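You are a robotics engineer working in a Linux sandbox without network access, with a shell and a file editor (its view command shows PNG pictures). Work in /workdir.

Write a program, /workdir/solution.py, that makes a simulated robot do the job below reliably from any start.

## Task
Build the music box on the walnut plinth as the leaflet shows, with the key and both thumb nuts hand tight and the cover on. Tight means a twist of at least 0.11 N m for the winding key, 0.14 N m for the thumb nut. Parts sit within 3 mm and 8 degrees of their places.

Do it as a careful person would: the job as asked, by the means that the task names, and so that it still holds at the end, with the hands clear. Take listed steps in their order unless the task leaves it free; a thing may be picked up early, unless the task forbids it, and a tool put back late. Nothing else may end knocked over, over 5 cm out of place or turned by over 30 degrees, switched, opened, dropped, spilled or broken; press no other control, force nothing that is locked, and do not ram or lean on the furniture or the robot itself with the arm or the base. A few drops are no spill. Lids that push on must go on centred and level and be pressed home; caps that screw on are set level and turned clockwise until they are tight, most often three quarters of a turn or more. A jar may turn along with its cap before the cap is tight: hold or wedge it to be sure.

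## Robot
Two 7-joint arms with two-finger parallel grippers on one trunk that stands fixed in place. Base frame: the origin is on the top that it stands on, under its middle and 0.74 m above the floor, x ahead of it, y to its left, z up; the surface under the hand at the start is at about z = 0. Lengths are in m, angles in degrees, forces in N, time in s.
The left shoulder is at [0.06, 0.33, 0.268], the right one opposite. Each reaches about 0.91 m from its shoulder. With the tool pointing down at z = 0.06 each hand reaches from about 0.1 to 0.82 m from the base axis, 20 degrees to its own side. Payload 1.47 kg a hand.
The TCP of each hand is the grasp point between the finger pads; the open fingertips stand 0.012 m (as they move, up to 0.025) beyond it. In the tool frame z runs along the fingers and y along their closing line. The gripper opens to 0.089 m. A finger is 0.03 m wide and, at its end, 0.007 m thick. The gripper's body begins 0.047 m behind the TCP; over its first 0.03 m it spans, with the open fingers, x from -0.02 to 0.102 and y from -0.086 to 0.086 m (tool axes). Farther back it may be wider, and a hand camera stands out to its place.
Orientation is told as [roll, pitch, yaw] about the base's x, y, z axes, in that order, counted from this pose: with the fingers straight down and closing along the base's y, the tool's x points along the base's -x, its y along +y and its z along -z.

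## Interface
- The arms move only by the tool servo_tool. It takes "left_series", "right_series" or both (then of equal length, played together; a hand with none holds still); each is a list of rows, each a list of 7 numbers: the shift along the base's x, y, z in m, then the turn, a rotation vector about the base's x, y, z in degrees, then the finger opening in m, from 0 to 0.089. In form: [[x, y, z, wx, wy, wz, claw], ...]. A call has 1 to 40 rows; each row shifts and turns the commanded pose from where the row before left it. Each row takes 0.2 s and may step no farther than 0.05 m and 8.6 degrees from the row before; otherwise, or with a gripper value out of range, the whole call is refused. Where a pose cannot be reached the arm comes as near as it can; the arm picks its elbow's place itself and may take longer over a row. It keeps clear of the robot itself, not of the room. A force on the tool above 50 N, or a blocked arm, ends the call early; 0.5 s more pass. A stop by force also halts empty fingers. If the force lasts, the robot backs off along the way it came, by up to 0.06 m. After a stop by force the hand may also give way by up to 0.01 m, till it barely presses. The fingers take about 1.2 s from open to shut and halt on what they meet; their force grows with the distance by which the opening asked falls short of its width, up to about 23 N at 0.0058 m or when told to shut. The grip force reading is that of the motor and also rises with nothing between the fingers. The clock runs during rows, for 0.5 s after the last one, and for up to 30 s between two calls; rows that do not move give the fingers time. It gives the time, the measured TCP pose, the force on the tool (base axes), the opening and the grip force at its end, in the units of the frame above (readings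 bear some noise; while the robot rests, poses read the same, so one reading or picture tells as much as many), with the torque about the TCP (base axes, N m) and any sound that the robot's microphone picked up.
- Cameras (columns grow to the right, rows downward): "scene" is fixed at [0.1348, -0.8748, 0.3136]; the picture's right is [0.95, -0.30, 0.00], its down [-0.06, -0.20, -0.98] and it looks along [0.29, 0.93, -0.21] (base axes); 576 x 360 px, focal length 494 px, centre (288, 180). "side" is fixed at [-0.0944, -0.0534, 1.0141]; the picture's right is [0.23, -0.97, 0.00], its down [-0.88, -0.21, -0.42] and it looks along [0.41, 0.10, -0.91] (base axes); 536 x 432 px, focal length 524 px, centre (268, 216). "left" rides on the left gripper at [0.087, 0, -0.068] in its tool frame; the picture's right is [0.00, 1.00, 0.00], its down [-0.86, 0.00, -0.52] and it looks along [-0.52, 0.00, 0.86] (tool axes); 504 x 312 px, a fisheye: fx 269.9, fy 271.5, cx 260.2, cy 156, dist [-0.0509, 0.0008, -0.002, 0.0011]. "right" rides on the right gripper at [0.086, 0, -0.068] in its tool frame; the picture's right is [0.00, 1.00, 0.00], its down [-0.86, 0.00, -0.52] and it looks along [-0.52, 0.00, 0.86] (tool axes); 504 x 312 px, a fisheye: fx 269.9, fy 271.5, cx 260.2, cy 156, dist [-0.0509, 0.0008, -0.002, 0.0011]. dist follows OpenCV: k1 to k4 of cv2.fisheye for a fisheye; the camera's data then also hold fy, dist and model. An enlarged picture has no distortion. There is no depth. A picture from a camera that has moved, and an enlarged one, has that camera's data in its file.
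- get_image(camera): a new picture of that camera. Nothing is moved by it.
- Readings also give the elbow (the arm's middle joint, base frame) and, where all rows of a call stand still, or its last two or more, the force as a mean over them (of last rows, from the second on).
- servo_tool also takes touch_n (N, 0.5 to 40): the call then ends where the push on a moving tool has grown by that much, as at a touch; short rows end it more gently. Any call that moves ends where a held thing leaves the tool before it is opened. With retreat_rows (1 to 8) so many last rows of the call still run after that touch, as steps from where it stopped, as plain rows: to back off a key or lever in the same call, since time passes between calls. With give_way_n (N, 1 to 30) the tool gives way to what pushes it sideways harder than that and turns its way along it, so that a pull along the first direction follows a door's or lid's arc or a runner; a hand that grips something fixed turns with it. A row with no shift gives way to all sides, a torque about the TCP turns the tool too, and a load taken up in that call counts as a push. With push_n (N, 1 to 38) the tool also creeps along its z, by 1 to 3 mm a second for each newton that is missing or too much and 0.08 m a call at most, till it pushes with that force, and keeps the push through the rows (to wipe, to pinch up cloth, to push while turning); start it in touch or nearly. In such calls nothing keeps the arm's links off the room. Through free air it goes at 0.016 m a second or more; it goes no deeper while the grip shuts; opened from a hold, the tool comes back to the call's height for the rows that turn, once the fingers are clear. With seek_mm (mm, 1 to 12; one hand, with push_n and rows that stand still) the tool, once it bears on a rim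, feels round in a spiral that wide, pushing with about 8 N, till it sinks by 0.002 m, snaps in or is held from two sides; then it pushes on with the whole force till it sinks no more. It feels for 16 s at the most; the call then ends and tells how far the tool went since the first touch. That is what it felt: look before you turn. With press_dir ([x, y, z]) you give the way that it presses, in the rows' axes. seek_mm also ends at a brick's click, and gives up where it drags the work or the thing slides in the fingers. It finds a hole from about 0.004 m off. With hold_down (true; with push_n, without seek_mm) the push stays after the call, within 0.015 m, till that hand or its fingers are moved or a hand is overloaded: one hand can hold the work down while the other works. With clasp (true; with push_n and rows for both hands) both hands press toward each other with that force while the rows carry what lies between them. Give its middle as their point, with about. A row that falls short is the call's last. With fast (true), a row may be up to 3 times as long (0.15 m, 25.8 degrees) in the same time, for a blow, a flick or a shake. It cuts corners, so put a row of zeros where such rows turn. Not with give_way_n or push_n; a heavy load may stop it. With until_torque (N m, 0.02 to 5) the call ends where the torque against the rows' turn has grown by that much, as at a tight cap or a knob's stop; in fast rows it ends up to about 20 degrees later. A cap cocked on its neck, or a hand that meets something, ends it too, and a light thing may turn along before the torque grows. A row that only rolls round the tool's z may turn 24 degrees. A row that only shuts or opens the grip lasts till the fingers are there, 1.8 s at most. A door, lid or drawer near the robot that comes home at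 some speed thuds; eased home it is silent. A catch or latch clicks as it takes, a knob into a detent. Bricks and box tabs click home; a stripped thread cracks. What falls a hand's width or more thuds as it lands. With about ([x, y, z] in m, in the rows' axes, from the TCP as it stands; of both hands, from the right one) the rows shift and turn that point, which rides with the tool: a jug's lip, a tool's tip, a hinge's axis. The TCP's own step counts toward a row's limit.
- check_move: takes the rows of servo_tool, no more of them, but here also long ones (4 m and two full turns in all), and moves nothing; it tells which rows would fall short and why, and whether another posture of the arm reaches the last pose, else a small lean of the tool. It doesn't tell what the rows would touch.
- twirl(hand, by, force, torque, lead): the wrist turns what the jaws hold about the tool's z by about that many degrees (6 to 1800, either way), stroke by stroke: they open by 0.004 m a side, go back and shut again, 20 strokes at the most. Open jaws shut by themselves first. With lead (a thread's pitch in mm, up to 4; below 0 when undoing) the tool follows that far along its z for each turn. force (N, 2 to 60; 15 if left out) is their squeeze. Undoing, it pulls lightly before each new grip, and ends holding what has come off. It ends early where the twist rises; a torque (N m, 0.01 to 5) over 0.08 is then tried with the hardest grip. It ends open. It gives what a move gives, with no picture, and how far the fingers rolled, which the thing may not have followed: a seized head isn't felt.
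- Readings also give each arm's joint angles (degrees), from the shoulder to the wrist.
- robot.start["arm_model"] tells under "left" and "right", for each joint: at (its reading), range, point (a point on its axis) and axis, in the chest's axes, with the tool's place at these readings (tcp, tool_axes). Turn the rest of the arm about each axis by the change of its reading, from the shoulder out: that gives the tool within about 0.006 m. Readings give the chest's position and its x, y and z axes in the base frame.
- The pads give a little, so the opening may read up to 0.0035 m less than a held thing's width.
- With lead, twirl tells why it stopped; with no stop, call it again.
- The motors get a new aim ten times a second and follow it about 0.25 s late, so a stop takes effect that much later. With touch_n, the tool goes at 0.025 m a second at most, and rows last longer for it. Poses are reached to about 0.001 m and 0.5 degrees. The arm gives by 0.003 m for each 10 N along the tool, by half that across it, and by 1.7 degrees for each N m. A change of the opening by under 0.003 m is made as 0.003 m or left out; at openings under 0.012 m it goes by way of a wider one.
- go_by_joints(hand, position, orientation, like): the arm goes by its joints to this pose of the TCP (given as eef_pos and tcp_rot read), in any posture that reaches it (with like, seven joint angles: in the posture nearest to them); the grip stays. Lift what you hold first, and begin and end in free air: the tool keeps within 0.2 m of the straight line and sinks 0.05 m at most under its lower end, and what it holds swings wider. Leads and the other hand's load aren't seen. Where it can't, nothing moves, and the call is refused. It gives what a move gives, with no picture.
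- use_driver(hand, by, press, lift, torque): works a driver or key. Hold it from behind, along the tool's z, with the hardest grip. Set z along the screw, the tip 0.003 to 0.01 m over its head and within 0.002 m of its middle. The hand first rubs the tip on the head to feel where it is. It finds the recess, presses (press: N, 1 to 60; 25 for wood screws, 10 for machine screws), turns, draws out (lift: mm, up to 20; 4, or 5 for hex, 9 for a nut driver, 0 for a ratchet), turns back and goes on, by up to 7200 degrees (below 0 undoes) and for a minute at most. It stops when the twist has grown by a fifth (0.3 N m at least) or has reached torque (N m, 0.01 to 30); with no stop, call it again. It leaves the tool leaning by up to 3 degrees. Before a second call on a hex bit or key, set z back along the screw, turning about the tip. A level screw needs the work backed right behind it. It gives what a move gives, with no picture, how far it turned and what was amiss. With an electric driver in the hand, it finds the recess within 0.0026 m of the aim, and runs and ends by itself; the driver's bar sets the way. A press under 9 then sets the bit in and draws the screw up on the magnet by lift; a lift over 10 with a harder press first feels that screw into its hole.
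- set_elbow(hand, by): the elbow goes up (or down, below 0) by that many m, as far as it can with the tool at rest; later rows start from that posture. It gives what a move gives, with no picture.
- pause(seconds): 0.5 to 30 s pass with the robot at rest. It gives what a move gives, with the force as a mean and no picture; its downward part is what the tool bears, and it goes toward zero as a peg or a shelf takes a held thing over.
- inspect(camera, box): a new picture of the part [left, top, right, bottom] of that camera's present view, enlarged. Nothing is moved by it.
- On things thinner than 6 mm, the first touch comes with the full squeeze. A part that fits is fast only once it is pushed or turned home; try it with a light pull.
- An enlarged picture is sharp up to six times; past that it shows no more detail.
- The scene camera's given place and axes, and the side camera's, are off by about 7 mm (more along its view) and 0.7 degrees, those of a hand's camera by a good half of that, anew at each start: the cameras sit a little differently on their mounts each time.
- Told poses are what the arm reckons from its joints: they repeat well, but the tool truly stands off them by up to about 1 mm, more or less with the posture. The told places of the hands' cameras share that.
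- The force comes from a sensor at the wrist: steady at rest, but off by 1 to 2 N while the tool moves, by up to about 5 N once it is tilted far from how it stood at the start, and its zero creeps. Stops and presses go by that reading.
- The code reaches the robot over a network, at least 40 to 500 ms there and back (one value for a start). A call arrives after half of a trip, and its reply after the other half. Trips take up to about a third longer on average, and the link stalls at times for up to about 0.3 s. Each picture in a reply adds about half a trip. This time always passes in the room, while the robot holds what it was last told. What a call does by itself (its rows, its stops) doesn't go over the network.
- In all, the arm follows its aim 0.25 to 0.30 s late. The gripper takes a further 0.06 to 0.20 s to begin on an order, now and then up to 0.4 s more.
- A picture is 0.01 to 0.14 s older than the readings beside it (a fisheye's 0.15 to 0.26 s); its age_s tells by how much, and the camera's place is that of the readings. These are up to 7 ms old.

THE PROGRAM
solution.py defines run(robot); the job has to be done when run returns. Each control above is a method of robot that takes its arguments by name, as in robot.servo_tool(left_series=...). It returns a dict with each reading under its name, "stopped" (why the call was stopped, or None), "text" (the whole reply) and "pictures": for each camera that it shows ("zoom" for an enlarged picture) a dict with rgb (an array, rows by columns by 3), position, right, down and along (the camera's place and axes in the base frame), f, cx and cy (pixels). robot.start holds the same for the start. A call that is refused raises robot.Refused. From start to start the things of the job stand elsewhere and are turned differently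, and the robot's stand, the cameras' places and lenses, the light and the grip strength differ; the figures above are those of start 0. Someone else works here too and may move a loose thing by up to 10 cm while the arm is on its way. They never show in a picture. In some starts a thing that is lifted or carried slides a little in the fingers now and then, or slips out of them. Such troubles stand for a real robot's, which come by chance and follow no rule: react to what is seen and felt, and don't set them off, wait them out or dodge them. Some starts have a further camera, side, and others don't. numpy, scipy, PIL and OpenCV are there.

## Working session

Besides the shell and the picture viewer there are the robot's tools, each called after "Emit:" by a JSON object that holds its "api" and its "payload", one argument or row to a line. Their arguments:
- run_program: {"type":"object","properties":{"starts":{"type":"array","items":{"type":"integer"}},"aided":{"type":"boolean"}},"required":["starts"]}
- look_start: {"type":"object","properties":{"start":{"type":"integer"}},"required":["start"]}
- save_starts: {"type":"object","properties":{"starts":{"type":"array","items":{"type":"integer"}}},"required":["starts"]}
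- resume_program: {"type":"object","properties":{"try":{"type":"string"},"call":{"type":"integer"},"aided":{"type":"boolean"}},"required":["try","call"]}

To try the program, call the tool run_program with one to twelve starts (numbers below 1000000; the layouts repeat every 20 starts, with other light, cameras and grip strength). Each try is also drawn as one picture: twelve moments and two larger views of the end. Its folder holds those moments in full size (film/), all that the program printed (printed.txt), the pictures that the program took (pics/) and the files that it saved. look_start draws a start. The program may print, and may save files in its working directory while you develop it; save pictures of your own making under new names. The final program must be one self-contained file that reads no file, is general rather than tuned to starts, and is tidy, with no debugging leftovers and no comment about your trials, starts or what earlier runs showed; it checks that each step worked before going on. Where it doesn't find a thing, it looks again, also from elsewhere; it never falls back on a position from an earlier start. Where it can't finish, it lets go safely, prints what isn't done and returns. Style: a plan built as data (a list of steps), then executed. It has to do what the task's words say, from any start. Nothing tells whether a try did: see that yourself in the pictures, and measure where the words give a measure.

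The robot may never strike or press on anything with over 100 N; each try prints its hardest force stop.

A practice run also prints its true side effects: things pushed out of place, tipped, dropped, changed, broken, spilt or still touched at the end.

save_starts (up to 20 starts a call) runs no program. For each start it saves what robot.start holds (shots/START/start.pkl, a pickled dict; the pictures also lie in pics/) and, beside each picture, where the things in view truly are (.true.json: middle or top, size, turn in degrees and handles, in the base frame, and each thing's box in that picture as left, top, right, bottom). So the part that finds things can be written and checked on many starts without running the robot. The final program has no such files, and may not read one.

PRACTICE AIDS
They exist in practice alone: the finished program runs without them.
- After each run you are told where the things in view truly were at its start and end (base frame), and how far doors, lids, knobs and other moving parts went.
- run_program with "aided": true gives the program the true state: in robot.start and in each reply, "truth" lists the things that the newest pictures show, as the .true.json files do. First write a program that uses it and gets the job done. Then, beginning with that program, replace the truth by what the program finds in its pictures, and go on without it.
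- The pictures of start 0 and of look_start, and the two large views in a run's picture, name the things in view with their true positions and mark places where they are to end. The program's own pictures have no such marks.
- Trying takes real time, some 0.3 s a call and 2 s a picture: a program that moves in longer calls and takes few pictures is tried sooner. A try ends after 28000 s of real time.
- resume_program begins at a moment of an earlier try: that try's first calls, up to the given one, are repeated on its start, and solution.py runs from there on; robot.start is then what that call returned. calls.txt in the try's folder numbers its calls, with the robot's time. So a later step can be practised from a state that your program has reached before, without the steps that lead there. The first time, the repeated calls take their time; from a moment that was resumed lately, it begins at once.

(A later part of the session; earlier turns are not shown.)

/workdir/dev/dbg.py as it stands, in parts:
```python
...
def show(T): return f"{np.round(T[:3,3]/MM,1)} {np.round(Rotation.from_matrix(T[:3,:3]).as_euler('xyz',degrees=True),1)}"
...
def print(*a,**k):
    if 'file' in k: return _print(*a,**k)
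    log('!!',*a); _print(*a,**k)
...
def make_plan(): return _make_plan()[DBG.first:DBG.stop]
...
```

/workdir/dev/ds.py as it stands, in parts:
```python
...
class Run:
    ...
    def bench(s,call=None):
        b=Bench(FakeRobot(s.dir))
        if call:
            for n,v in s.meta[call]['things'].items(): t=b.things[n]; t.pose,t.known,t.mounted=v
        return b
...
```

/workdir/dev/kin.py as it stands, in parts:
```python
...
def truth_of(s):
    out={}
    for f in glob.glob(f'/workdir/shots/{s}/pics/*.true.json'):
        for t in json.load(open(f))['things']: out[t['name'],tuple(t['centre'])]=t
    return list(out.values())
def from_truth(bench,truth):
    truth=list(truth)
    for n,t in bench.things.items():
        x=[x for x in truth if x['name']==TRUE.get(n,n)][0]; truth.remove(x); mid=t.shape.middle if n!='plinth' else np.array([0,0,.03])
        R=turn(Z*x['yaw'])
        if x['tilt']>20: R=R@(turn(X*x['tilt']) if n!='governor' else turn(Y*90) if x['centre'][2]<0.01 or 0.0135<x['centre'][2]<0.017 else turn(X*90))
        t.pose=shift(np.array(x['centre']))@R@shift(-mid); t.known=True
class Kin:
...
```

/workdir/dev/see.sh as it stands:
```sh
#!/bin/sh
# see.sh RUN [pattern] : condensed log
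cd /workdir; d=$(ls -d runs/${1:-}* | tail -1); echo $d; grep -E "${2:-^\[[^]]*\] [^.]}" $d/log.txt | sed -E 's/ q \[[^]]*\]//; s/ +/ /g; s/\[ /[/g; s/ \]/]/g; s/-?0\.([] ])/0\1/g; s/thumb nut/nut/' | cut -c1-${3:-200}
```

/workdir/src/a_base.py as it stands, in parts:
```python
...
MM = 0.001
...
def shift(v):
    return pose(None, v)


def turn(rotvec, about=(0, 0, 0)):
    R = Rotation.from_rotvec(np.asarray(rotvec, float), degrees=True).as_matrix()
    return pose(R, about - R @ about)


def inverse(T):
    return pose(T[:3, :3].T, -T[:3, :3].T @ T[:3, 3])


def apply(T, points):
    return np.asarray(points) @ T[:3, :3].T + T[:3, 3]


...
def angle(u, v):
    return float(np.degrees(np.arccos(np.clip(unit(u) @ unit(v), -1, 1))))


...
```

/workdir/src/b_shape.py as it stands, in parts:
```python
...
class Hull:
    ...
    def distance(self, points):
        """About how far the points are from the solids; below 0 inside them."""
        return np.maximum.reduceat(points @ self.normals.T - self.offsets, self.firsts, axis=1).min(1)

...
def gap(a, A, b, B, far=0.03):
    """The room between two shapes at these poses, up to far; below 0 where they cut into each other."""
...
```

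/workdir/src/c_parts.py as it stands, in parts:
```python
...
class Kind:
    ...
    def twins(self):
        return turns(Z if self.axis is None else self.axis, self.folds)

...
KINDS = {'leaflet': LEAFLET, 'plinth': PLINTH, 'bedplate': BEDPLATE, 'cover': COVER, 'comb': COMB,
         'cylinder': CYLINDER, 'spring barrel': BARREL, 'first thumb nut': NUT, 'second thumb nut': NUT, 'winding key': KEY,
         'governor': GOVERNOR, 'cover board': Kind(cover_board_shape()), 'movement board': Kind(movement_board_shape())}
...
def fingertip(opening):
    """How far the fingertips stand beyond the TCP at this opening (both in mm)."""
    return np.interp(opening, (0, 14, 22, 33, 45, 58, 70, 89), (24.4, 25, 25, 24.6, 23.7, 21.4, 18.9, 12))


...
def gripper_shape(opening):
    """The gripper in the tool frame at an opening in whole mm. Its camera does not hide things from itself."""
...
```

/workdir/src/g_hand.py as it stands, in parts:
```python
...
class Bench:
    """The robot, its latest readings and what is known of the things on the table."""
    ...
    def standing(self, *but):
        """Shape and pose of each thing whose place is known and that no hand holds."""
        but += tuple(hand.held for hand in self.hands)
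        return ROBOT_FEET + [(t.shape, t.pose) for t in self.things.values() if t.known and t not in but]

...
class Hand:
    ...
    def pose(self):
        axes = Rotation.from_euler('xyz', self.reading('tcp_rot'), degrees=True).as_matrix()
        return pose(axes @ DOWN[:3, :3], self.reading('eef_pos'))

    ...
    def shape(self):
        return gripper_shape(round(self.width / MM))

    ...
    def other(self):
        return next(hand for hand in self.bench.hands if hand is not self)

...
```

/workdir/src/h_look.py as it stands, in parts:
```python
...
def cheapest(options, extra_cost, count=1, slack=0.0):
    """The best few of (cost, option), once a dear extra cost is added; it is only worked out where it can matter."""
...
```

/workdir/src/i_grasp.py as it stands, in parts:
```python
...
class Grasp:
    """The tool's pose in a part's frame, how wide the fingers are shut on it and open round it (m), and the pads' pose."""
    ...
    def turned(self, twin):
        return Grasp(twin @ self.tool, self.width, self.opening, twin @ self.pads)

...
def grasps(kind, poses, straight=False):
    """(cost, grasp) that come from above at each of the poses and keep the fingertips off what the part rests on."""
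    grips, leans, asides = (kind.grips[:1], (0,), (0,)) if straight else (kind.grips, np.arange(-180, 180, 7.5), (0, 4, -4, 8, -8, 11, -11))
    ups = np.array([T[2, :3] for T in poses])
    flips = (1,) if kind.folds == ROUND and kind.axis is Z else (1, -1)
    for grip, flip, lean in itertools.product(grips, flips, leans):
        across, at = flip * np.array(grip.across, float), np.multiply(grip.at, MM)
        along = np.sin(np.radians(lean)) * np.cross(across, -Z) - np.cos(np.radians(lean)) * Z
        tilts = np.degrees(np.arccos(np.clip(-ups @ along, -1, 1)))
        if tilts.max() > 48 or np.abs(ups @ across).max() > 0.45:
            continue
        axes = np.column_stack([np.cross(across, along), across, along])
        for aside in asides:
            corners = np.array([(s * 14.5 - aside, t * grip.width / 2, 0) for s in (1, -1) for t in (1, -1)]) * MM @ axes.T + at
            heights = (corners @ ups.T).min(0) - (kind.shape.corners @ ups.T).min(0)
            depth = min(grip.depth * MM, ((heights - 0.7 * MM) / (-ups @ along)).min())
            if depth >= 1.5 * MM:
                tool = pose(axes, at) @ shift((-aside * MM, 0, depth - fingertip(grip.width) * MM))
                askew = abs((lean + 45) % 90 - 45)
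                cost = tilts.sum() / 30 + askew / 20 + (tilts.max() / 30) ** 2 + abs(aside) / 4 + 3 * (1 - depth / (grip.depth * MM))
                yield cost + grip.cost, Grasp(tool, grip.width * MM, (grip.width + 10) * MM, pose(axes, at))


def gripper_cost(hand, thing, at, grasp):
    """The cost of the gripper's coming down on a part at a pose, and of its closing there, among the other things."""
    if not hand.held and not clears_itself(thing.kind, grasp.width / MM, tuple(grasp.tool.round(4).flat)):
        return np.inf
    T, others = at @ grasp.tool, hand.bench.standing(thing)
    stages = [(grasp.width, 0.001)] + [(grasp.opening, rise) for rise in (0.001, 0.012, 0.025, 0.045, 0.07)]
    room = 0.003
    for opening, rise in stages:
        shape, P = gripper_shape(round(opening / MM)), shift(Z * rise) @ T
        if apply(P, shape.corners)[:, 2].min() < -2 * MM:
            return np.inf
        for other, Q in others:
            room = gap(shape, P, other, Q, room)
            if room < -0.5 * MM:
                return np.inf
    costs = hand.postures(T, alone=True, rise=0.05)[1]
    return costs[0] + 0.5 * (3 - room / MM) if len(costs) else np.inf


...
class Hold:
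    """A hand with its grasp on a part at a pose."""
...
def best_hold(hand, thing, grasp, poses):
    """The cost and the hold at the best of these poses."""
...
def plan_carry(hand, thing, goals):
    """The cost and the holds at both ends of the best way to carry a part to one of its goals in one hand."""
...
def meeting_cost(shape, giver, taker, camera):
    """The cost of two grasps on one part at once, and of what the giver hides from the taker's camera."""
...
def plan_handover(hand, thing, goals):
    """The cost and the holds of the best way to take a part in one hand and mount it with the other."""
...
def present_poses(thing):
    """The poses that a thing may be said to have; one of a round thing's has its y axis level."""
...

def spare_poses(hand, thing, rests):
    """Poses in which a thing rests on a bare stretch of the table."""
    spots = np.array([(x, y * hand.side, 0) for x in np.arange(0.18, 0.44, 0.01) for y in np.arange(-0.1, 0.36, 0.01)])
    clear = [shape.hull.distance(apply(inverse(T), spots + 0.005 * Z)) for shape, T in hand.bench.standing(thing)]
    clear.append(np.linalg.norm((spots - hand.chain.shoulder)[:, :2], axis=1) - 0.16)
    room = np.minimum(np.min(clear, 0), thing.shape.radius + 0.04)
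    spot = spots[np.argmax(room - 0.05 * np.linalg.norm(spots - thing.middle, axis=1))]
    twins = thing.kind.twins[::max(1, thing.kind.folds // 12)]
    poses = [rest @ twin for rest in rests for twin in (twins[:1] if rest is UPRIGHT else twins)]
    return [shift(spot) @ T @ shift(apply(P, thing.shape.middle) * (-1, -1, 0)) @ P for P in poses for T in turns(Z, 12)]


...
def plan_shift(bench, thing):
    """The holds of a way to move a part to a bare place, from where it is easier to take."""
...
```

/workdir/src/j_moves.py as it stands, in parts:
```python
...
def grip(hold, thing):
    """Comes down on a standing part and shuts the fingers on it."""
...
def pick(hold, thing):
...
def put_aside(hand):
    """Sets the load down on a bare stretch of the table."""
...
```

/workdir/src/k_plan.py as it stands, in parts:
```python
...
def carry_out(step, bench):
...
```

View /workdir/pics/t.png

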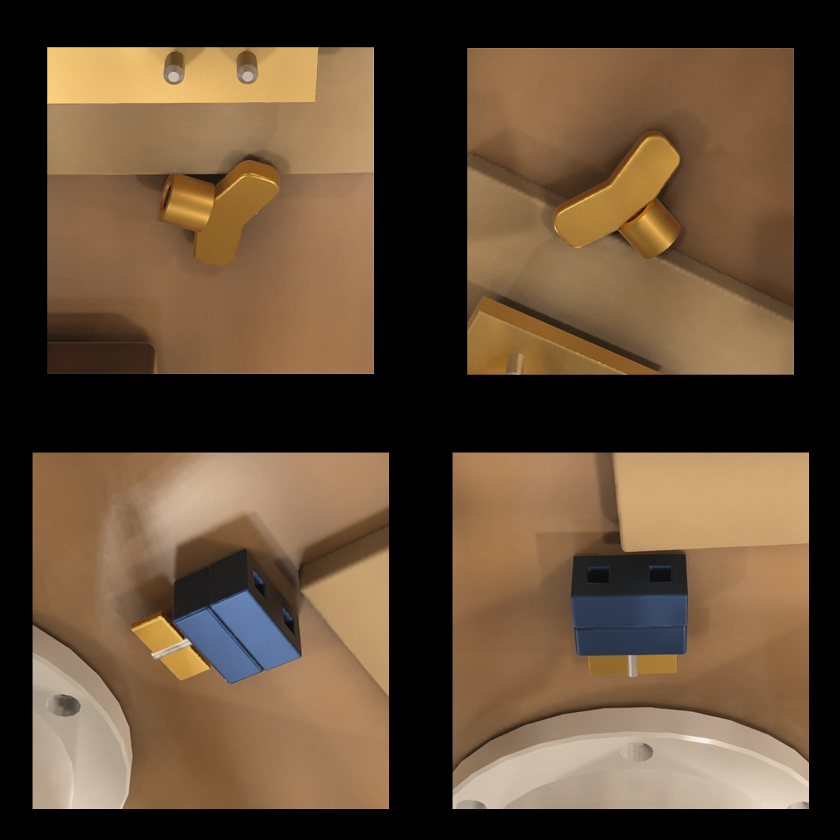

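```bash
cd /workdir && python3 - <<'E'
p='src/i_grasp.py'; s=open(p).read()
old=s[s.index("            depth = min(grip.depth * MM"):s.index("def gripper_cost")]
new='''            deepest = min(grip.depth, ((heights / MM - 0.7) / (-ups @ along)).min())
            for depth, shallow in ((deepest, 0), (max(1.5, deepest - 3), 2))[:(deepest >= 1.5) + (deepest > 2.5 and not straight)]:
                tool = pose(axes, at) @ shift(np.array([-aside, 0, depth - fingertip(grip.width)]) * MM)
                askew = abs((lean + 45) % 90 - 45)
                cost = tilts.sum() / 30 + askew / 20 + (tilts.max() / 30) ** 2 + abs(aside) / 4 + 3 * (1 - depth / grip.depth)
                yield cost + shallow + grip.cost, Grasp(tool, grip.width * MM, (grip.width + 10) * MM, pose(axes, at))


'''
s=s.replace(old,new)
open(p,'w').write(s)
E
cat > dev/x7.py <<'E'
exec(open('/workdir/dev/x5.py').read())
n=16
robot=Kin(n); robot.widths={}; robot.plans=[]; robot.step=''; bench=robot.bench=Bench(robot); from_truth(bench,truth_of(n)); t=bench.things['governor']
P=make_plan()
for st in P[6:11]:
    if isinstance(st,Mount): th=bench.things[st.part]; th.pose=st.goals(bench)[0]; th.mounted=True
goals=P[11].goals(bench)
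for h in bench.hands:
    t0=time.time()
    firsts=[(cost,Hold(h,g,st)) for st in present_poses(t) for cost,g in grasps(t.kind,[st])]
    F=cheapest(firsts,lambda hold: gripper_cost(h,t,hold.at,hold.grasp),24); print(h.name,len(firsts),len(F),[(round(c,1),show(x.tool)) for c,x in F[:3]],time.time()-t0)
    L=cheapest(list(grasps(t.kind,goals[:1])),lambda g: best_hold(h,t,g,goals)[0],6); print('  lasts',[(round(c,1),show(g.tool)) for c,g in L[:6]])
print(plan_handover(bench.hands[1],t,goals)[0], plan_carry(bench.hands[1],t,goals)[0])
H=plan_shift(bench,t); print([(h.hand.name,show(h.tool),show(h.at)) for h in H])
E
OMP_NUM_THREADS=1 python3 dev/x7.py 2>&1 | cut -c1-420
```

```text
Traceback (most recent call last):
  File "/workdir/dev/x7.py", line 10, in <module>
    firsts=[(cost,Hold(h,g,st)) for st in present_poses(t) for cost,g in grasps(t.kind,[st])]
                                                                         ~~~~~~^^^^^^^^^^^^^
  File "<string>", line 45, in grasps
TypeError: slice indices must be integers or None or have an __index__ method
```

```bash
cd /workdir && python3 - <<'E'
p='src/i_grasp.py'; s=open(p).read()
old=s[s.index("            deepest = min(grip.depth"):s.index("def gripper_cost")]
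new='''            deepest = min(grip.depth, ((heights / MM - 0.7) / (-ups @ along)).min())
            for depth in {deepest, max(1.5, deepest - 3)} if deepest >= 1.5 else ():
                tool = pose(axes, at) @ shift(np.array([-aside, 0, depth - fingertip(grip.width)]) * MM)
                askew, shallow = abs((lean + 45) % 90 - 45), 3 * (1 - depth / grip.depth) + 0.7 * (deepest - depth)
                cost = tilts.sum() / 30 + (tilts.max() / 30) ** 2 + askew / 20 + abs(aside) / 4 + shallow + grip.cost
                yield cost, Grasp(tool, grip.width * MM, (grip.width + 10) * MM, pose(axes, at))


'''
s=s.replace(old,new)
open(p,'w').write(s)
E
OMP_NUM_THREADS=1 python3 dev/x7.py 2>&1 | cut -c1-420
```

```text
<sys>:0: UserWarning: Gimbal lock detected. Setting third angle to zero since it is not possible to uniquely determine all angles.
left 188 8 [(np.float64(11.7), '[162.1 332.1  29.3] [180.   37.5   2. ]'), (np.float64(12.1), '[158.8 332.   29.6] [180.  30.   2.]'), (np.float64(13.0), '[162.9 332.1  30.4] [180.   37.5   2. ]')] 1.1368355751037598
  lasts [(np.float64(1.1), '[ 0.   0.  30.9] [180.   0. 180.]'), (np.float64(1.2), '[ 0.   0.  30.9] [180.   0.   0.]'), (np.float64(1.8), '[-2.3  0.  30.7] [180.    7.5 180. ]'), (np.float64(1.8), '[-2.3  0.  30.7] [180.   -7.5   0. ]'), (np.float64(1.9), '[ 2.3  0.  30.7] [180.    7.5   0. ]'), (np.float64(1.9), '[ 2.3  0.  30.7] [180.   -7.5 180. ]')]
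right 188 13 [(np.float64(7.8), '[159.9 332.   29.3] [180.   22.5   2. ]'), (np.float64(8.4), '[155.6 331.9  29.3] [180.   22.5   2. ]'), (np.float64(8.7), '[160.2 332.   30.1] [180.   22.5   2. ]')] 1.0030102729797363
  lasts [(np.float64(1.2), '[ 0.   0.  30.9] [180.   0. 180.]'), (np.float64(1.2), '[ 0.   0.  30.9] [180.   0.   0.]'), (np.float64(1.8), '[-2.3  0.  30.7] [180.   -7.5   0. ]'), (np.float64(1.8), '[ 2.3  0.  30.7] [180.    7.5   0. ]'), (np.float64(1.8), '[ 2.3  0.  30.7] [180.   -7.5 180. ]'), (np.float64(1.8), '[-2.3  0.  30.7] [180.    7.5 180. ]')]
inf inf
[('left', '[162.1 332.1  29.3] [180.   37.5   2. ]', '[142.  331.4   7. ] [-2. 90.  0.]'), ('left', '[433.1 350.   29.3] [180.   37.5   0. ]', '[413. 350.   7.] [-0. 90.  0.]')]
```

```bash
cd /workdir && python3 - <<'E'
p='src/i_grasp.py'; s=open(p).read()
old=s[s.index("def spare_poses("):s.index("    twins = thing.kind.twins[::max(1, thing.kind.folds // 12)]")]
new='''def spare_poses(hand, thing, rests):
    """Poses in which a thing rests on a bare stretch of the table, if possible one that both hands reach well."""
    spots = np.array([(x, y * hand.side, 0) for x in np.arange(0.16, 0.46, 0.01) for y in np.arange(-0.2, 0.36, 0.01)])
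    clear = [shape.hull.distance(apply(inverse(T), spots + 0.005 * Z)) for shape, T in hand.bench.standing(thing)]
    clear.append(np.linalg.norm((spots - hand.chain.shoulder)[:, :2], axis=1) - 0.18)
    room = np.minimum(np.min(clear, 0), thing.shape.radius + 0.03)
    handy = np.array([0.3, 0.1 * hand.side, 0]) + hand.bench.random.uniform(-0.1, 0.1, 3)
    spot = spots[np.argmax(room - 0.1 * np.linalg.norm(spots - handy, axis=1))]
'''
s=s.replace(old,new)
open(p,'w').write(s)
E
(OMP_NUM_THREADS=1 timeout 560 python3 dev/kin.py 16 > /tmp/k0.txt 2>&1 & OMP_NUM_THREADS=1 timeout 560 python3 dev/kin.py 19 > /tmp/k1.txt 2>&1; wait); cat /tmp/k0.txt /tmp/k1.txt
```

```text
16 147s bedp:l0l0(0s) barr:r0r0(52s) key:r0l0*(11s) cyli:l0l0(10s) gove:NONE(5s) gove:NONE(6s) gove:NONE(6s) gove:NONE(6s) gove:NONE(6s) gove:NONE(6s) gove:NONE(5s)
     While mounting the governor: the governor has to be taken from another place.
     While mounting the governor: the governor has to be taken from another place.
     While mounting the governor: the governor has to be taken from another place.
     While mounting the governor: the governor has to be taken from another place.
     While mounting the governor: the governor has to be taken from another place.
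     While mounting the governor: the governor has to be taken from another place.
     While mounting the governor: the governor has to be taken from another place.
     FAILED mounting the governor
19 32s bedp:l0l0(0s) barr:l8l8(7s) key:NONE(1s) key:NONE(1s) key:NONE(1s) key:NONE(1s) key:NONE(1s) key:NONE(1s) key:NONE(1s)
     While mounting the winding key: neither hand can take the winding key.
     While mounting the winding key: neither hand can take the winding key.
     While mounting the winding key: neither hand can take the winding key.
     While mounting the winding key: neither hand can take the winding key.
     While mounting the winding key: neither hand can take the winding key.
     While mounting the winding key: neither hand can take the winding key.
     While mounting the winding key: neither hand can take the winding key.
     FAILED mounting the winding key
```

```bash
cd /workdir && sh dev/see.sh "030_start101" '\] (==|SEAT|!SEAT|PLAN|\. (twirl|pause)|\. servo.*(until_torque|push_n))' 190 | cut -c1-190 | sed -n '8,90p'
```

```text
[10 16 12] . pause
[14 26 20] . pause
[17 29 23] . pause
[20 34 26] . pause
[23 37 29] . pause
[27 44 34] . pause
[30 47 37] . pause
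[33 51 40] . pause
[36 54 42] . pause
[37 54 249] == tuning the left camera
[39 88 267] . pause
[42 93 271] . pause
[45 98 275] . pause
[48 101 277] . pause
[51 105 281] . pause
[54 110 284] . pause
[56 111 285] . pause
[57 111 290] == tuning the right camera
[60 122 296] . pause
[63 128 301] . pause
[66 132 304] . pause
[69 138 309] . pause
[72 143 313] . pause
[75 149 318] . pause
[77 150 319] . pause
[78 150 324] == measuring the plinth
[80 158 328] . pause
[83 164 332] . pause
[84 164 336] == mounting the bedplate
[87 174 343] . pause
[90 179 347] . pause
[93 185 356] . pause
[96 189 359] . pause
[97 189 363] PLAN bedplate [('l', 58, 'tilt 0'), ('l', 58, 'tilt 0')]
[101 199 370] . pause
[104 202 373] . pause
[110 210 383] . pause ('l', [-0.4, 0.2, -4.2], 0.0)
[114 214 391] . pause ('l', [-0.4, -0.1, -4.3], -0.01)
[116 216 395] . pause ('l', [-0.2, 0.0, -4.1], -0.01)
[121 220 402] . pause ('l', [-0.3, 0.1, -4.1], 0.01)
[123 222 405] . pause ('l', [-0.2, 0.1, -4.3], 0.01)
[134 247 438] . pause
[137 252 442] . pause
[138 252 446] SEAT bedplate [0 -0.3 -0.1] [0 0.2 -0.3]
[138 252 446] SEAT bedplate [0 -0.3 -0.1] [0 0.2 -0.3]
[138 252 446] == mounting the spring barrel
[140 258 450] . pause
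[143 265 456] . pause
[146 272 463] . pause
[149 275 466] . pause
[150 275 539] PLAN spring barrel [('l', 33, 'tilt 23'), ('l', 33, 'tilt 23')]
[154 313 560] . pause
[157 316 563] . pause
[164 324 571] . pause ('l', [-0.5, -0.6, -0.6], -0.05)
[168 328 578] . pause ('l', [-0.5, 0.1, -0.5], -0.02)
[170 330 580] . pause ('l', [-0.5, 0.0, -0.5], -0.02)
[174 333 585] . pause ('l', [-0.3, 0.1, -0.6], -0.02)
[176 335 588] . pause ('l', [-0.4, -0.1, -0.7], -0.03)
[190 360 615] . pause
[193 364 619] . pause
[194 364 621] SEAT spring barrel [0 0.3 0] [0.8 0 -6.7]
[194 364 621] SEAT spring barrel [0 0.3 0] [0.8 0 -6.7]
[194 364 621] == mounting the winding key
[196 369 624] . pause
[199 375 628] . pause
[202 379 632] . pause
[205 383 636] . pause
[206 383 653] PLAN winding key [('l', 34, 'tilt 8'), ('l', 34, 'tilt 49'), ('r', 5, 'tilt 49'), ('r', 5, 'tilt 0')]
[210 403 665] . pause
[213 406 668] . pause
[217 410 673] == mounting the winding key
[221 417 678] . pause
[224 422 682] . pause
[227 428 691] . pause
[230 433 695] . pause
[231 433 706] PLAN winding key [('r', 34, 'tilt 8'), ('r', 34, 'tilt 49'), ('l', 5, 'tilt 49'), ('l', 5, 'tilt 0')]
[236 456 720] . pause
[239 459 723] . pause
[246 467 730] . pause ('r', [0.2, 0.4, -0.3], 0.0)
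[250 473 738] . pause ('r', [-0.3, 0.6, -0.3], 0.05)
[255 484 751] . pause ('r', [-0.1, 0.6, -0.5], 0.07)
[258 487 755] . pause ('r', [-0.4, 0.6, -0.4], 0.05)
[266 499 771] . pause ('l', [0.0, -0.3, -0.6], -0.01)
```

```bash
cd /workdir && for s in 101 104; do sh dev/see.sh "030_start$s" '\] (SEAT|!SEAT|\. twirl|\. servo.*(until_torque|push_n)|== tight)' 210 | uniq -f3 | cut -c1-210; done; sh dev/see.sh 030_start101 '.' 150 | grep -B14 -A3 'tightening the' | grep -A3 'until_torque' | tail -5; grep -A14 'until_torque.*rose\|until_torque.*torque' runs/030_start101/log.txt | tail -14 | cut -c1-170
```

```text
runs/030_start101
[138 252 446] SEAT bedplate [0 -0.3 -0.1] [0 0.2 -0.3]
[194 364 621] SEAT spring barrel [0 0.3 0] [0.8 0 -6.7]
[289 527 811] SEAT winding key [-0.2 0.8 2.9] [0.3 0.3 0.1]
[289 527 811] == tightening the winding key
[295 535 820] SEAT winding key [-0.2 1. 2.3] [-0.4 0.3 0.2]
[308 556 842] . servo l 13 [0 0 0 0 0 -190] {'push_n': 3, 'until_torque': 0.12} -> [330.1 37.7 84.5] [-0.1, 0.0, 84.7] F [-0.4, 0.1, 2.9] Tz 0.02 w 5.3 room 70 
[313 565 853] . servo l 13 [0 0 0 0 0 -190] {'push_n': 3, 'until_torque': 0.12} -> [330.5 38.2 83.8] [-0.1, 0.0, 74.2] F [-1.1, 1.0, 2.8] Tz 0.01 w 4.7 room 70 
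[318 576 867] . servo l 13 [0 0 0 0 0 -190] {'push_n': 3, 'until_torque': 0.12} -> [330.3 37.6 83.1] [0.0, 0.0, 64.4] F [0.6, -0.2, 3.4] Tz 0.02 w 5.3 room 70 
[323 585 879] . servo l 13 [0 0 0 0 0 -190] {'push_n': 3, 'until_torque': 0.12} -> [330.8 38.4 82.4] [0.1, -0.1, 54.2] F [-0.5, 1.1, 2.9] Tz 0.02 w 4.7 room 70 
[328 594 890] . servo l 13 [0 0 0 0 0 -190] {'push_n': 3, 'until_torque': 0.12} -> [330.8 38. 82.7] [0.1, -0.1, 44.1] F [-0.8, 1.4, 3.1] Tz 0.01 w 4.7 room 70 
[333 603 901] . servo l 13 [0 0 0 0 0 -190] {'push_n': 3, 'until_torque': 0.12} -> [329.5 38. 82.1] [0.1, -0.2, 81.0] F [-3.9, 0.6, 3.0] Tz -0.14 w 5.3 room 70 stopped in row 12 (left hand): the torque grew by 
[346 620 920] SEAT winding key [1. 0.7 -0.7] [0.4 0.4 5.]
[404 703 1005] SEAT cylinder [-0.2 0.6 0.1] [-0.1 0 -0.4]
[454 781 1089] SEAT governor [0.3 0.1 -0.4] [-0.8 0.2 0]
[508 864 1176] SEAT comb [0 0.3 -0.1] [0.1 -0.7 -0.2]
[561 937 1254] SEAT first nut [-0.1 -0.1 6.3] [0.1 0 0.9]
[561 937 1254] == tightening the first nut
[567 945 1262] SEAT first nut [-0.3 -0.2 6.4] [-0.1 0.1 0.7]
[580 1018 1354] . twirl r {'by': 1440, 'torque': 0.25, 'lead': 1.0} -> [304.4 -5.3 83.3] [0.2, -0.2, 76.5] F [-0.3, 0.3, -0.1] Tz -0.01 w 32.9 room 70 fingers rolled: 950.0 strokes: 6
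[581 1078 1435] . twirl r {'by': 1440, 'torque': 0.25, 'lead': 1.0} -> [304.3 -4.5 80.5] [-0.4, 0.1, 86.2] F [0.0, 0.4, 0.0] Tz -0.02 w 33.5 room 70 fingers rolled: 890.0 strokes: 6
[582 1112 1485] . twirl r {'by': 1440, 'torque': 0.25, 'lead': 1.0} -> [304.8 -4.9 79.3] [-0.1, 0.5, 172.3] F [-0.1, 0.6, -0.2] Tz -0.02 w 32.9 room 70 the twist at the wrist rose to the torque asked for finger
[591 1126 1496] SEAT first nut [-0.1 -0.1 0.3] [0 -0.3 5.1]
[642 1201 1573] SEAT second nut [-0.4 -0.2 6.1] [0.1 -0.3 0.5]
[642 1201 1573] == tightening the second nut
[648 1209 1580] SEAT second nut [-0.5 -0.1 6.3] [0 -0.5 -0.2]
[659 1289 1695] . twirl r {'by': 1440, 'torque': 0.25, 'lead': 1.0} -> [308.6 -54.6 81.] [-0.1, -0.6, 71.0] F [-0.4, 0.7, -0.1] Tz -0.02 w 31.6 room 70 fingers rolled: 1200.0 strokes: 7
[660 1349 1790] . twirl r {'by': 1440, 'torque': 0.25, 'lead': 1.0} -> [307.7 -55.1 79.] [-0.7, -0.1, 70.5] F [-0.2, 0.8, -0.3] Tz -0.02 w 31.6 room 70 fingers rolled: 900.0 strokes: 6
[661 1389 1864] . twirl r {'by': 1440, 'torque': 0.25, 'lead': 1.0} -> [307.8 -55. 79.5] [0.3, 0.7, -145.3] F [-0.1, 0.7, 0.0] Tz -0.02 w 52.1 room 70 the twist at the wrist rose to the torque asked for fingers
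[670 1403 1875] SEAT second nut [-0.9 -0.3 0] [-0.2 0.3 2.]
[823 1657 2203] SEAT cover [-0.5 0.8 -1.2] [0.1 -0.5 0]
runs/030_start104
[138 247 442] SEAT bedplate [-0.1 0.2 0.9] [-0.1 0.2 -0.2]
[190 347 556] SEAT spring barrel [-0.2 0.2 0.1] [0.5 0.2 -0.1]
[347 528 775] SEAT winding key [0.5 0.2 2.7] [-0.2 -0.5 -0.1]
[347 528 775] == tightening the winding key
[353 536 783] SEAT winding key [0.4 0.2 2.7] [-0.3 0.1 -0.4]
[364 552 799] . servo r 5 [0 0 0 0 0 -73.5] {'push_n': 3, 'until_torque': 0.12} -> [338.7 20.6 85.] [0.2, 0.2, 132.6] F [-1.0, -1.1, 3.4] Tz 0.01 w 4.8 room 70 head pan, tilt: [1.9, 58.8]
[369 562 813] . servo r 12 [0 0 0 0 0 -177.3] {'push_n': 3, 'until_torque': 0.12} -> [338.3 20.7 84.4] [0.0, -0.1, 134.9] F [-0.6, -0.2, 3.0] Tz 0.01 w 4.8 room 70 head pan, tilt: [1.9, 58.8]
[374 571 828] . servo r 12 [0 0 0 0 0 -179.2] {'push_n': 3, 'until_torque': 0.12} -> [338.6 20.8 84.6] [-0.1, -0.3, 135.9] F [-0.8, 0.2, 3.0] Tz -0.01 w 4.8 room 70 head pan, tilt: [1.9, 58.8]
[378 580 840] . servo r 12 [0 0 0 0 0 -179.3] {'push_n': 3, 'until_torque': 0.12} -> [338.7 20.1 83.] [0.0, -0.2, 136.8] F [0.0, 0.7, 0.9] Tz -0.02 w 5.2 room 70 head pan, tilt: [1.9, 58.8]
[382 588 851] . servo r 12 [0 0 0 0 0 -179.9] {'push_n': 3, 'until_torque': 0.12} -> [338.2 20.5 82.3] [-0.1, -0.2, 136.9] F [0.1, 0.6, 0.7] Tz -0.03 w 4.8 room 70 head pan, tilt: [1.9, 58.8]
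[386 598 863] . servo r 12 [0 0 0 0 0 -179.4] {'push_n': 3, 'until_torque': 0.12} -> [338.3 20.5 81.7] [-0.1, -0.2, 137.0] F [-1.2, -0.1, 3.4] Tz 0.0 w 4.8 room 70 head pan, tilt: [1.9, 58.8]
[391 606 873] . servo r 12 [0 0 0 0 0 -179.7] {'push_n': 3, 'until_torque': 0.12} -> [338. 20.5 81.4] [0.0, -0.1, -168.9] F [-2.2, 0.6, 2.4] Tz -0.14 w 5.2 room 70 stopped in row 10 (right hand): the torque gre
[406 626 895] SEAT winding key [1.7 -1. 0] [-0.4 0.4 -2.6]
[457 702 973] SEAT cylinder [0.2 -0.6 -0.1] [-0.5 -2.7 0.2]
[539 850 1136] SEAT governor [0.7 -0.3 0.4] [0.8 0.2 0.6]
[597 939 1225] SEAT comb [0.1 0.3 0.1] [-0.3 -0.7 -0.3]
[644 1006 1298] SEAT first nut [-0.7 -0.6 5.7] [0 0.1 0]
[644 1006 1298] == tightening the first nut
[650 1015 1307] SEAT first nut [-0.6 -0.6 6.] [-0.2 0.2 -0.4]
[661 1092 1419] . twirl r {'by': 1440, 'torque': 0.25, 'lead': 1.0} -> [306.5 -18.5 81.9] [0.4, 0.1, 77.6] F [-0.4, 0.2, 0.5] Tz -0.01 w 31.6 room 70 head pan, tilt: [1.9, 58.8] fingers rolled: 1100.0 strokes: 
[662 1152 1508] . twirl r {'by': 1440, 'torque': 0.25, 'lead': 1.0} -> [306.1 -18.6 79.] [-0.3, -0.3, 77.5] F [-0.5, 0.3, 0.2] Tz 0.0 w 31.6 room 70 head pan, tilt: [1.9, 58.8] fingers rolled: 900.0 strokes: 6
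[663 1176 1549] . twirl r {'by': 1440, 'torque': 0.25, 'lead': 1.0} -> [306.1 -18.5 78.3] [-0.3, -0.1, 133.4] F [-0.2, 0.3, 0.4] Tz -0.01 w 31.6 room 70 the twist at the wrist rose to the torque asked for head 
[673 1190 1560] SEAT first nut [-1. -0.5 0] [0.1 0.1 2.8]
[725 1279 1657] SEAT second nut [0 0 6.1] [-0.3 0 0.3]
[725 1279 1657] == tightening the second nut
[731 1287 1665] SEAT second nut [-0.2 0 6.2] [-0.3 0.4 -0.5]
[742 1370 1769] . twirl r {'by': 1440, 'torque': 0.25, 'lead': 1.0} -> [304.2 -67.6 80.5] [0.3, 0.0, 69.4] F [0.0, 0.0, 0.2] Tz 0.0 w 32.8 room 70 head pan, tilt: [1.9, 58.8] fingers rolled: 1200.0 strokes: 7
[743 1430 1863] . twirl r {'by': 1440, 'torque': 0.25, 'lead': 1.0} -> [303.2 -68.6 78.7] [-0.4, -0.5, 68.7] F [-0.1, -0.3, 0.1] Tz -0.01 w 33.6 room 70 head pan, tilt: [1.9, 58.8] fingers rolled: 900.0 strokes
[744 1460 1917] . twirl r {'by': 1440, 'torque': 0.25, 'lead': 1.0} -> [303.6 -68.1 78.3] [0.2, 0.1, -164.8] F [0.3, 0.0, -0.1] Tz -0.01 w 32.8 room 70 the twist at the wrist rose to the torque asked for head p
[754 1475 1931] SEAT second nut [-0.6 0.1 0.2] [-0.3 0.2 3.]
[808 1555 2020] SEAT cover [1. 0.7 -0.9] [0.1 0.8 -0.1]
[ 334  604  902] . servo l 1 [ 0.  0.  0.  0.  0. -6.]  -> [331.7  37.7  82. ] [0.0, -0.2, 75.9] F [2.0, -2.5, -0.1] Tz 0.25 w 5.3 q [ 25   1  22 143  -1  36 -56] room 70
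[ 335  605  905] . pause ('l', [2.1, -2.1, -0.3], 0.2)
[ 336  606  906] . servo l 1 [ 0.  0.  0.  0.  0. -6.]  -> [331.7  37.7  82. ] [-0.3, -0.2, 70.2] F [1.9, -2.0, -0.3] Tz 0.29 w 5.3 q [ 25   1  22 143  -1  36 -62] room 7
[ 337  607  908] . pause ('l', [2.4, -2.6, 0.0], 0.25)
[ 338  608  910] . servo l 1 [0. 0. 0. 0. 0. 0.]  -> [330.6  38.   82.1] [0.0, -0.2, 69.4] F [-0.2, -0.1, -0.2] Tz 0.01 w 14.9 q [ 25   1  22 143  -1  36 -63] room 70 
[ 339  611  911] . servo l 11 [ 0.  0. 50.  0.  0.  0.] {'touch_n': 12} -> [330.6  37.8 132.6] [0.0, -0.2, 69.5] F [-0.3, -0.1, -0.4] Tz 0.0 w 14.9 q [ 25  -6  22 140   3
[ 340  612  913] . go_by l    -> [329.3  26.1 150.6] [-0.1, -0.2, 89.9] F [-0.2, -0.2, -0.2] Tz -0.01 w 14.9 q [ 47  -6   2 137   0  49 -42] room 70 
[ 341  614  914] . servo l 1 [0. 0. 0. 0. 0. 0.]  -> [329.4  26.1 150.5] [-0.1, -0.2, 89.8] F [-0.3, -0.1, -0.2] Tz -0.01 w 88.7 q [ 47  -6   2 137   0  49 -42] room 70 
[ 342  616  914] . pause
[ 344  619  918] . go_by l    -> [343.   41.4 150.9] [0.0, -0.1, -149.9] F [-0.4, -0.1, -0.1] Tz 0.0 w 88.7 q [ 37  -6   8 138   1  49  74] room 70 
[ 345  620  918] . pause
[ 346  620  920] STUDY winding key 0.73 [331.5  37.6  45.3] [  -0.5    0.3 -110.1] moved 0.4 ERR [-0.4  0.5 -0.3] yaw 180 tilt 1/0 [343, 346]
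[ 346  620  920] SEAT winding key [ 1.   0.7 -0.7] [0.4 0.4 5. ]
[ 346  620  920] SEAT winding key [ 1.   0.7 -0.7] [0.4 0.4 5. ]
```

```bash
cd /workdir && cat > dev/x7.py <<'E'
exec(open('/workdir/dev/x5.py').read())
n=16
robot=Kin(n); robot.widths={}; robot.plans=[]; robot.step=''; bench=robot.bench=Bench(robot); from_truth(bench,truth_of(n)); t=bench.things['governor']
P=make_plan()
for st in P[6:11]:
    if isinstance(st,Mount): th=bench.things[st.part]; th.pose=st.goals(bench)[0]; th.mounted=True
goals=P[11].goals(bench)
H=plan_shift(bench,t); print([(h.hand.name,show(h.tool),show(h.at)) for h in H])
pick(H[0],t); put_aside(H[0].hand); print(show(t.pose))
for h in bench.hands:
    firsts=[(cost,Hold(h,g,st)) for st in present_poses(t) for cost,g in grasps(t.kind,[st])]
    F=cheapest(firsts,lambda hold: gripper_cost(h,t,hold.at,hold.grasp),24); print(h.name,len(firsts),len(F),[(round(c,1),round(angle(x.grasp.tool[:3,2],-Z))) for c,x in F])
    L=cheapest(list(grasps(t.kind,goals[:1])),lambda g: best_hold(h.other,t,g,goals)[0],6)
    M=[[meeting_cost(t.shape,f.grasp,l.turned(tw),h.other.camera) for _,l in L for tw in t.kind.twins] for _,f in F]; print(np.min(M,1))
    f=F[0][1].grasp; l=L[0][1]
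    print([gap(gripper_shape(round(a / MM)), f.tool, gripper_shape(round(b / MM)), l.tool @ shift(Z * -back), 4 * MM)*1e3 for a, b, back in ((f.width, l.opening, 0), (f.width, l.opening, 0.02), (f.opening, l.width, 0))])
E
OMP_NUM_THREADS=1 python3 dev/x7.py 2>&1 | cut -c1-520
```

```text
<sys>:0: UserWarning: Gimbal lock detected. Setting third angle to zero since it is not possible to uniquely determine all angles.
[('left', '[162.1 332.1  29.3] [180.   37.5   2. ]', '[142.  331.4   7. ] [-2. 90.  0.]'), ('left', '[400.   86.9  29.3] [-180.    37.5  -90. ]', '[400. 107.   7.] [90. 90.  0.]')]
[165.3  41.5  10.9] [-30.  90.   0.]
left 188 24 [(np.float64(0.4), 90), (np.float64(1.4), 90), (np.float64(1.5), 90), (np.float64(1.6), 90), (np.float64(2.0), 98), (np.float64(2.0), 82), (np.float64(2.2), 90), (np.float64(2.2), 82), (np.float64(2.5), 90), (np.float64(2.6), 90), (np.float64(2.7), 90), (np.float64(2.8), 82), (np.float64(2.9), 98), (np.float64(3.0), 90), (np.float64(3.2), 82), (np.float64(3.2), 98), (np.float64(3.2), 82), (np.float64(3.3), 82), (np.float64(3.3), 90), (np.float64(3.4), 90), (np.float64(3.5), 90), (np.float64(3.7), 98), (
[inf inf inf inf inf inf inf inf inf inf inf inf inf inf inf inf inf inf inf inf inf inf inf inf]
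[np.float64(-6.589165485882148), np.float64(-4.19521817926595), np.float64(-6.589165485882148)]
right 188 24 [(np.float64(0.4), 90), (np.float64(1.5), 90), (np.float64(1.5), 90), (np.float64(1.6), 90), (np.float64(2.0), 82), (np.float64(2.1), 82), (np.float64(2.1), 98), (np.float64(2.3), 90), (np.float64(2.4), 90), (np.float64(2.5), 90), (np.float64(2.7), 90), (np.float64(2.7), 82), (np.float64(2.9), 90), (np.float64(2.9), 98), (np.float64(3.0), 82), (np.float64(3.2), 82), (np.float64(3.3), 90), (np.float64(3.3), 90), (np.float64(3.4), 82), (np.float64(3.5), 90), (np.float64(3.5), 75), (np.float64(3.5), 98), 
[inf inf inf inf inf inf inf inf inf inf inf inf inf inf inf inf inf inf inf inf inf inf inf inf]
[np.float64(-6.589165485882148), np.float64(-4.19521817926595), np.float64(-6.589165485882148)]
```

```bash
cd /workdir && cat > dev/x9.py <<'E'
exec(open('/workdir/dev/x5.py').read())
import warnings; warnings.simplefilter('ignore')
n=1; P=make_plan(); which=sys.argv[1:]
for i,st in enumerate(P):
    if not isinstance(st,Mount) or st.part.split()[-1] not in which or st.part.startswith('first'): continue
    for r,rest in enumerate(KINDS[st.part].rests):
      for yaw in (20,130):
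        robot=Kin(n); robot.widths={}; robot.plans=[]; robot.step=''; bench=robot.bench=Bench(robot); from_truth(bench,truth_of(n)); t=bench.things[st.part]
        for s2 in P[:i]:
            if isinstance(s2,Mount): th=bench.things[s2.part]; th.pose=s2.goals(bench)[0]; th.mounted=True
        t.pose=shift((0.2,0.0,0))@turn(Z*yaw)@shift(apply(rest,t.shape.middle)*(-1,-1,0))@rest
        said=[]; real=print; print=said.append; ok=carry_out(st,bench); print=real
        print(st.part,r,yaw,ok,robot.plans,[s.split(': ')[1][:40] for s in said],flush=True)
E
(OMP_NUM_THREADS=1 timeout 560 python3 dev/x9.py barrel comb cylinder > /tmp/k0.txt 2>&1 & OMP_NUM_THREADS=1 timeout 560 python3 dev/x9.py nut governor key > /tmp/k1.txt 2>&1; wait); cut -c1-260 /tmp/k0.txt /tmp/k1.txt
```

```text
spring barrel 0 20 True ['barr:l0l0(0s)'] []
spring barrel 0 130 True ['barr:l0l0(0s)'] []
spring barrel 1 20 True ['barr:l0r0*(8s)'] []
spring barrel 1 130 True ['barr:l0r0*(8s)'] []
spring barrel 2 20 True ['barr:l0r0*(19s)'] []
spring barrel 2 130 True ['barr:r0l0*(17s)'] []
cylinder 0 20 True ['cyli:l0l0(0s)'] []
cylinder 0 130 True ['cyli:l0l0(1s)'] []
cylinder 1 20 True ['cyli:l12l0(1s)'] []
cylinder 1 130 True ['cyli:l5l8(1s)'] []
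cylinder 2 20 True ['cyli:l12l0(1s)'] []
cylinder 2 130 True ['cyli:l12l0(0s)'] []
comb 0 20 True ['comb:l0l0(0s)'] []
comb 0 130 True ['comb:l0l0(0s)'] []
comb 1 20 False ['comb:NONE(4s)', 'comb:NONE(3s)', 'comb:NONE(4s)', 'comb:NONE(3s)', 'comb:NONE(3s)', 'comb:NONE(3s)', 'comb:NONE(3s)'] ['the comb has to be taken from another pl', 'the comb has to be taken from another pl', 'the comb has to be taken from anot
comb 1 130 False ['comb:NONE(4s)', 'comb:NONE(4s)', 'comb:NONE(4s)', 'comb:NONE(3s)', 'comb:NONE(3s)', 'comb:NONE(4s)', 'comb:NONE(4s)'] ['the comb has to be taken from another pl', 'the comb has to be taken from another pl', 'the comb has to be taken from ano
comb 2 20 False ['comb:NONE(4s)', 'comb:NONE(4s)', 'comb:NONE(3s)', 'comb:NONE(3s)', 'comb:NONE(3s)', 'comb:NONE(4s)', 'comb:NONE(3s)'] ['the comb has to be taken from another pl', 'the comb has to be taken from another pl', 'the comb has to be taken from anot
comb 2 130 False ['comb:NONE(4s)', 'comb:NONE(4s)', 'comb:NONE(4s)', 'comb:NONE(4s)', 'comb:NONE(4s)', 'comb:NONE(4s)', 'comb:NONE(4s)'] ['the comb has to be taken from another pl', 'the comb has to be taken from another pl', 'the comb has to be taken from ano
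winding key 0 20 True ['key:l0l0(0s)'] []
winding key 0 130 True ['key:l0l0(0s)'] []
winding key 1 20 True ['key:l0r0*(11s)'] []
winding key 1 130 True ['key:l0r0*(5s)'] []
governor 0 20 True ['gove:l0l0(0s)'] []
governor 0 130 True ['gove:l0l0(0s)'] []
governor 1 20 False ['gove:NONE(7s)', 'gove:NONE(6s)', 'gove:NONE(6s)', 'gove:NONE(7s)', 'gove:NONE(7s)', 'gove:NONE(7s)', 'gove:NONE(7s)'] ['the governor has to be taken from anothe', 'the governor has to be taken from anothe', 'the governor has to be taken f
governor 1 130 False ['gove:NONE(7s)', 'gove:NONE(6s)', 'gove:NONE(7s)', 'gove:NONE(7s)', 'gove:NONE(6s)', 'gove:NONE(7s)', 'gove:NONE(6s)'] ['the governor has to be taken from anothe', 'the governor has to be taken from anothe', 'the governor has to be taken 
governor 2 20 True ['gove:NONE(8s)', 'gove:NONE(6s)', 'gove:NONE(7s)', 'gove:l0l0(0s)'] ['the governor has to be taken from anothe', 'the governor has to be taken from anothe', 'the governor has to be taken from anothe']
governor 2 130 True ['gove:NONE(7s)', 'gove:NONE(6s)', 'gove:NONE(7s)', 'gove:NONE(7s)', 'gove:l0l0(0s)'] ['the governor has to be taken from anothe', 'the governor has to be taken from anothe', 'the governor has to be taken from anothe', 'the governor has to 
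second thumb nut 0 20 True ['nut:l0l0(0s)'] []
second thumb nut 0 130 True ['nut:l0l0(0s)'] []
second thumb nut 1 20 False ['nut:NONE(10s)', 'nut:NONE(7s)', 'nut:NONE(7s)', 'nut:NONE(9s)', 'nut:NONE(9s)', 'nut:NONE(7s)', 'nut:NONE(9s)'] ['the second thumb nut has to be taken fro', 'the second thumb nut has to be taken fro', 'the second thumb nut has to 
ROOM  left [ 78. -39. -30. 174. -27.  44. 104.] [ 79. -47. -27. 171. -24.  56. 104.] wallL link3 -26 [190. 140.  80.] [180.  -0.  30.] ['overlook', 'views_of', 'park', 'park', 'glide', 'play', 'move']
ROOM  left [ 79. -47. -27. 171. -24.  56. 104.] [ 80. -52. -24. 166. -21.  65. 104.] wallL link3 -38 [190. 140. 120.] [180.  -0.  30.] ['overlook', 'views_of', 'park', 'park', 'glide', 'play', 'move']
second thumb nut 1 130 False ['nut:NONE(11s)', 'nut:NONE(7s)', 'nut:NONE(7s)', 'nut:NONE(12s)', 'nut:NONE(7s)', 'nut:NONE(16s)', 'nut:NONE(7s)'] ['the second thumb nut has to be taken fro', 'the second thumb nut has to be taken fro', 'the second thumb nut has 
second thumb nut 2 20 False ['nut:NONE(11s)', 'nut:NONE(11s)', 'nut:NONE(9s)', 'nut:NONE(11s)', 'nut:NONE(11s)', 'nut:NONE(10s)', 'nut:NONE(10s)'] ['neither hand can take the second thumb n', 'neither hand can take the second thumb n', 'neither hand can take t
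```

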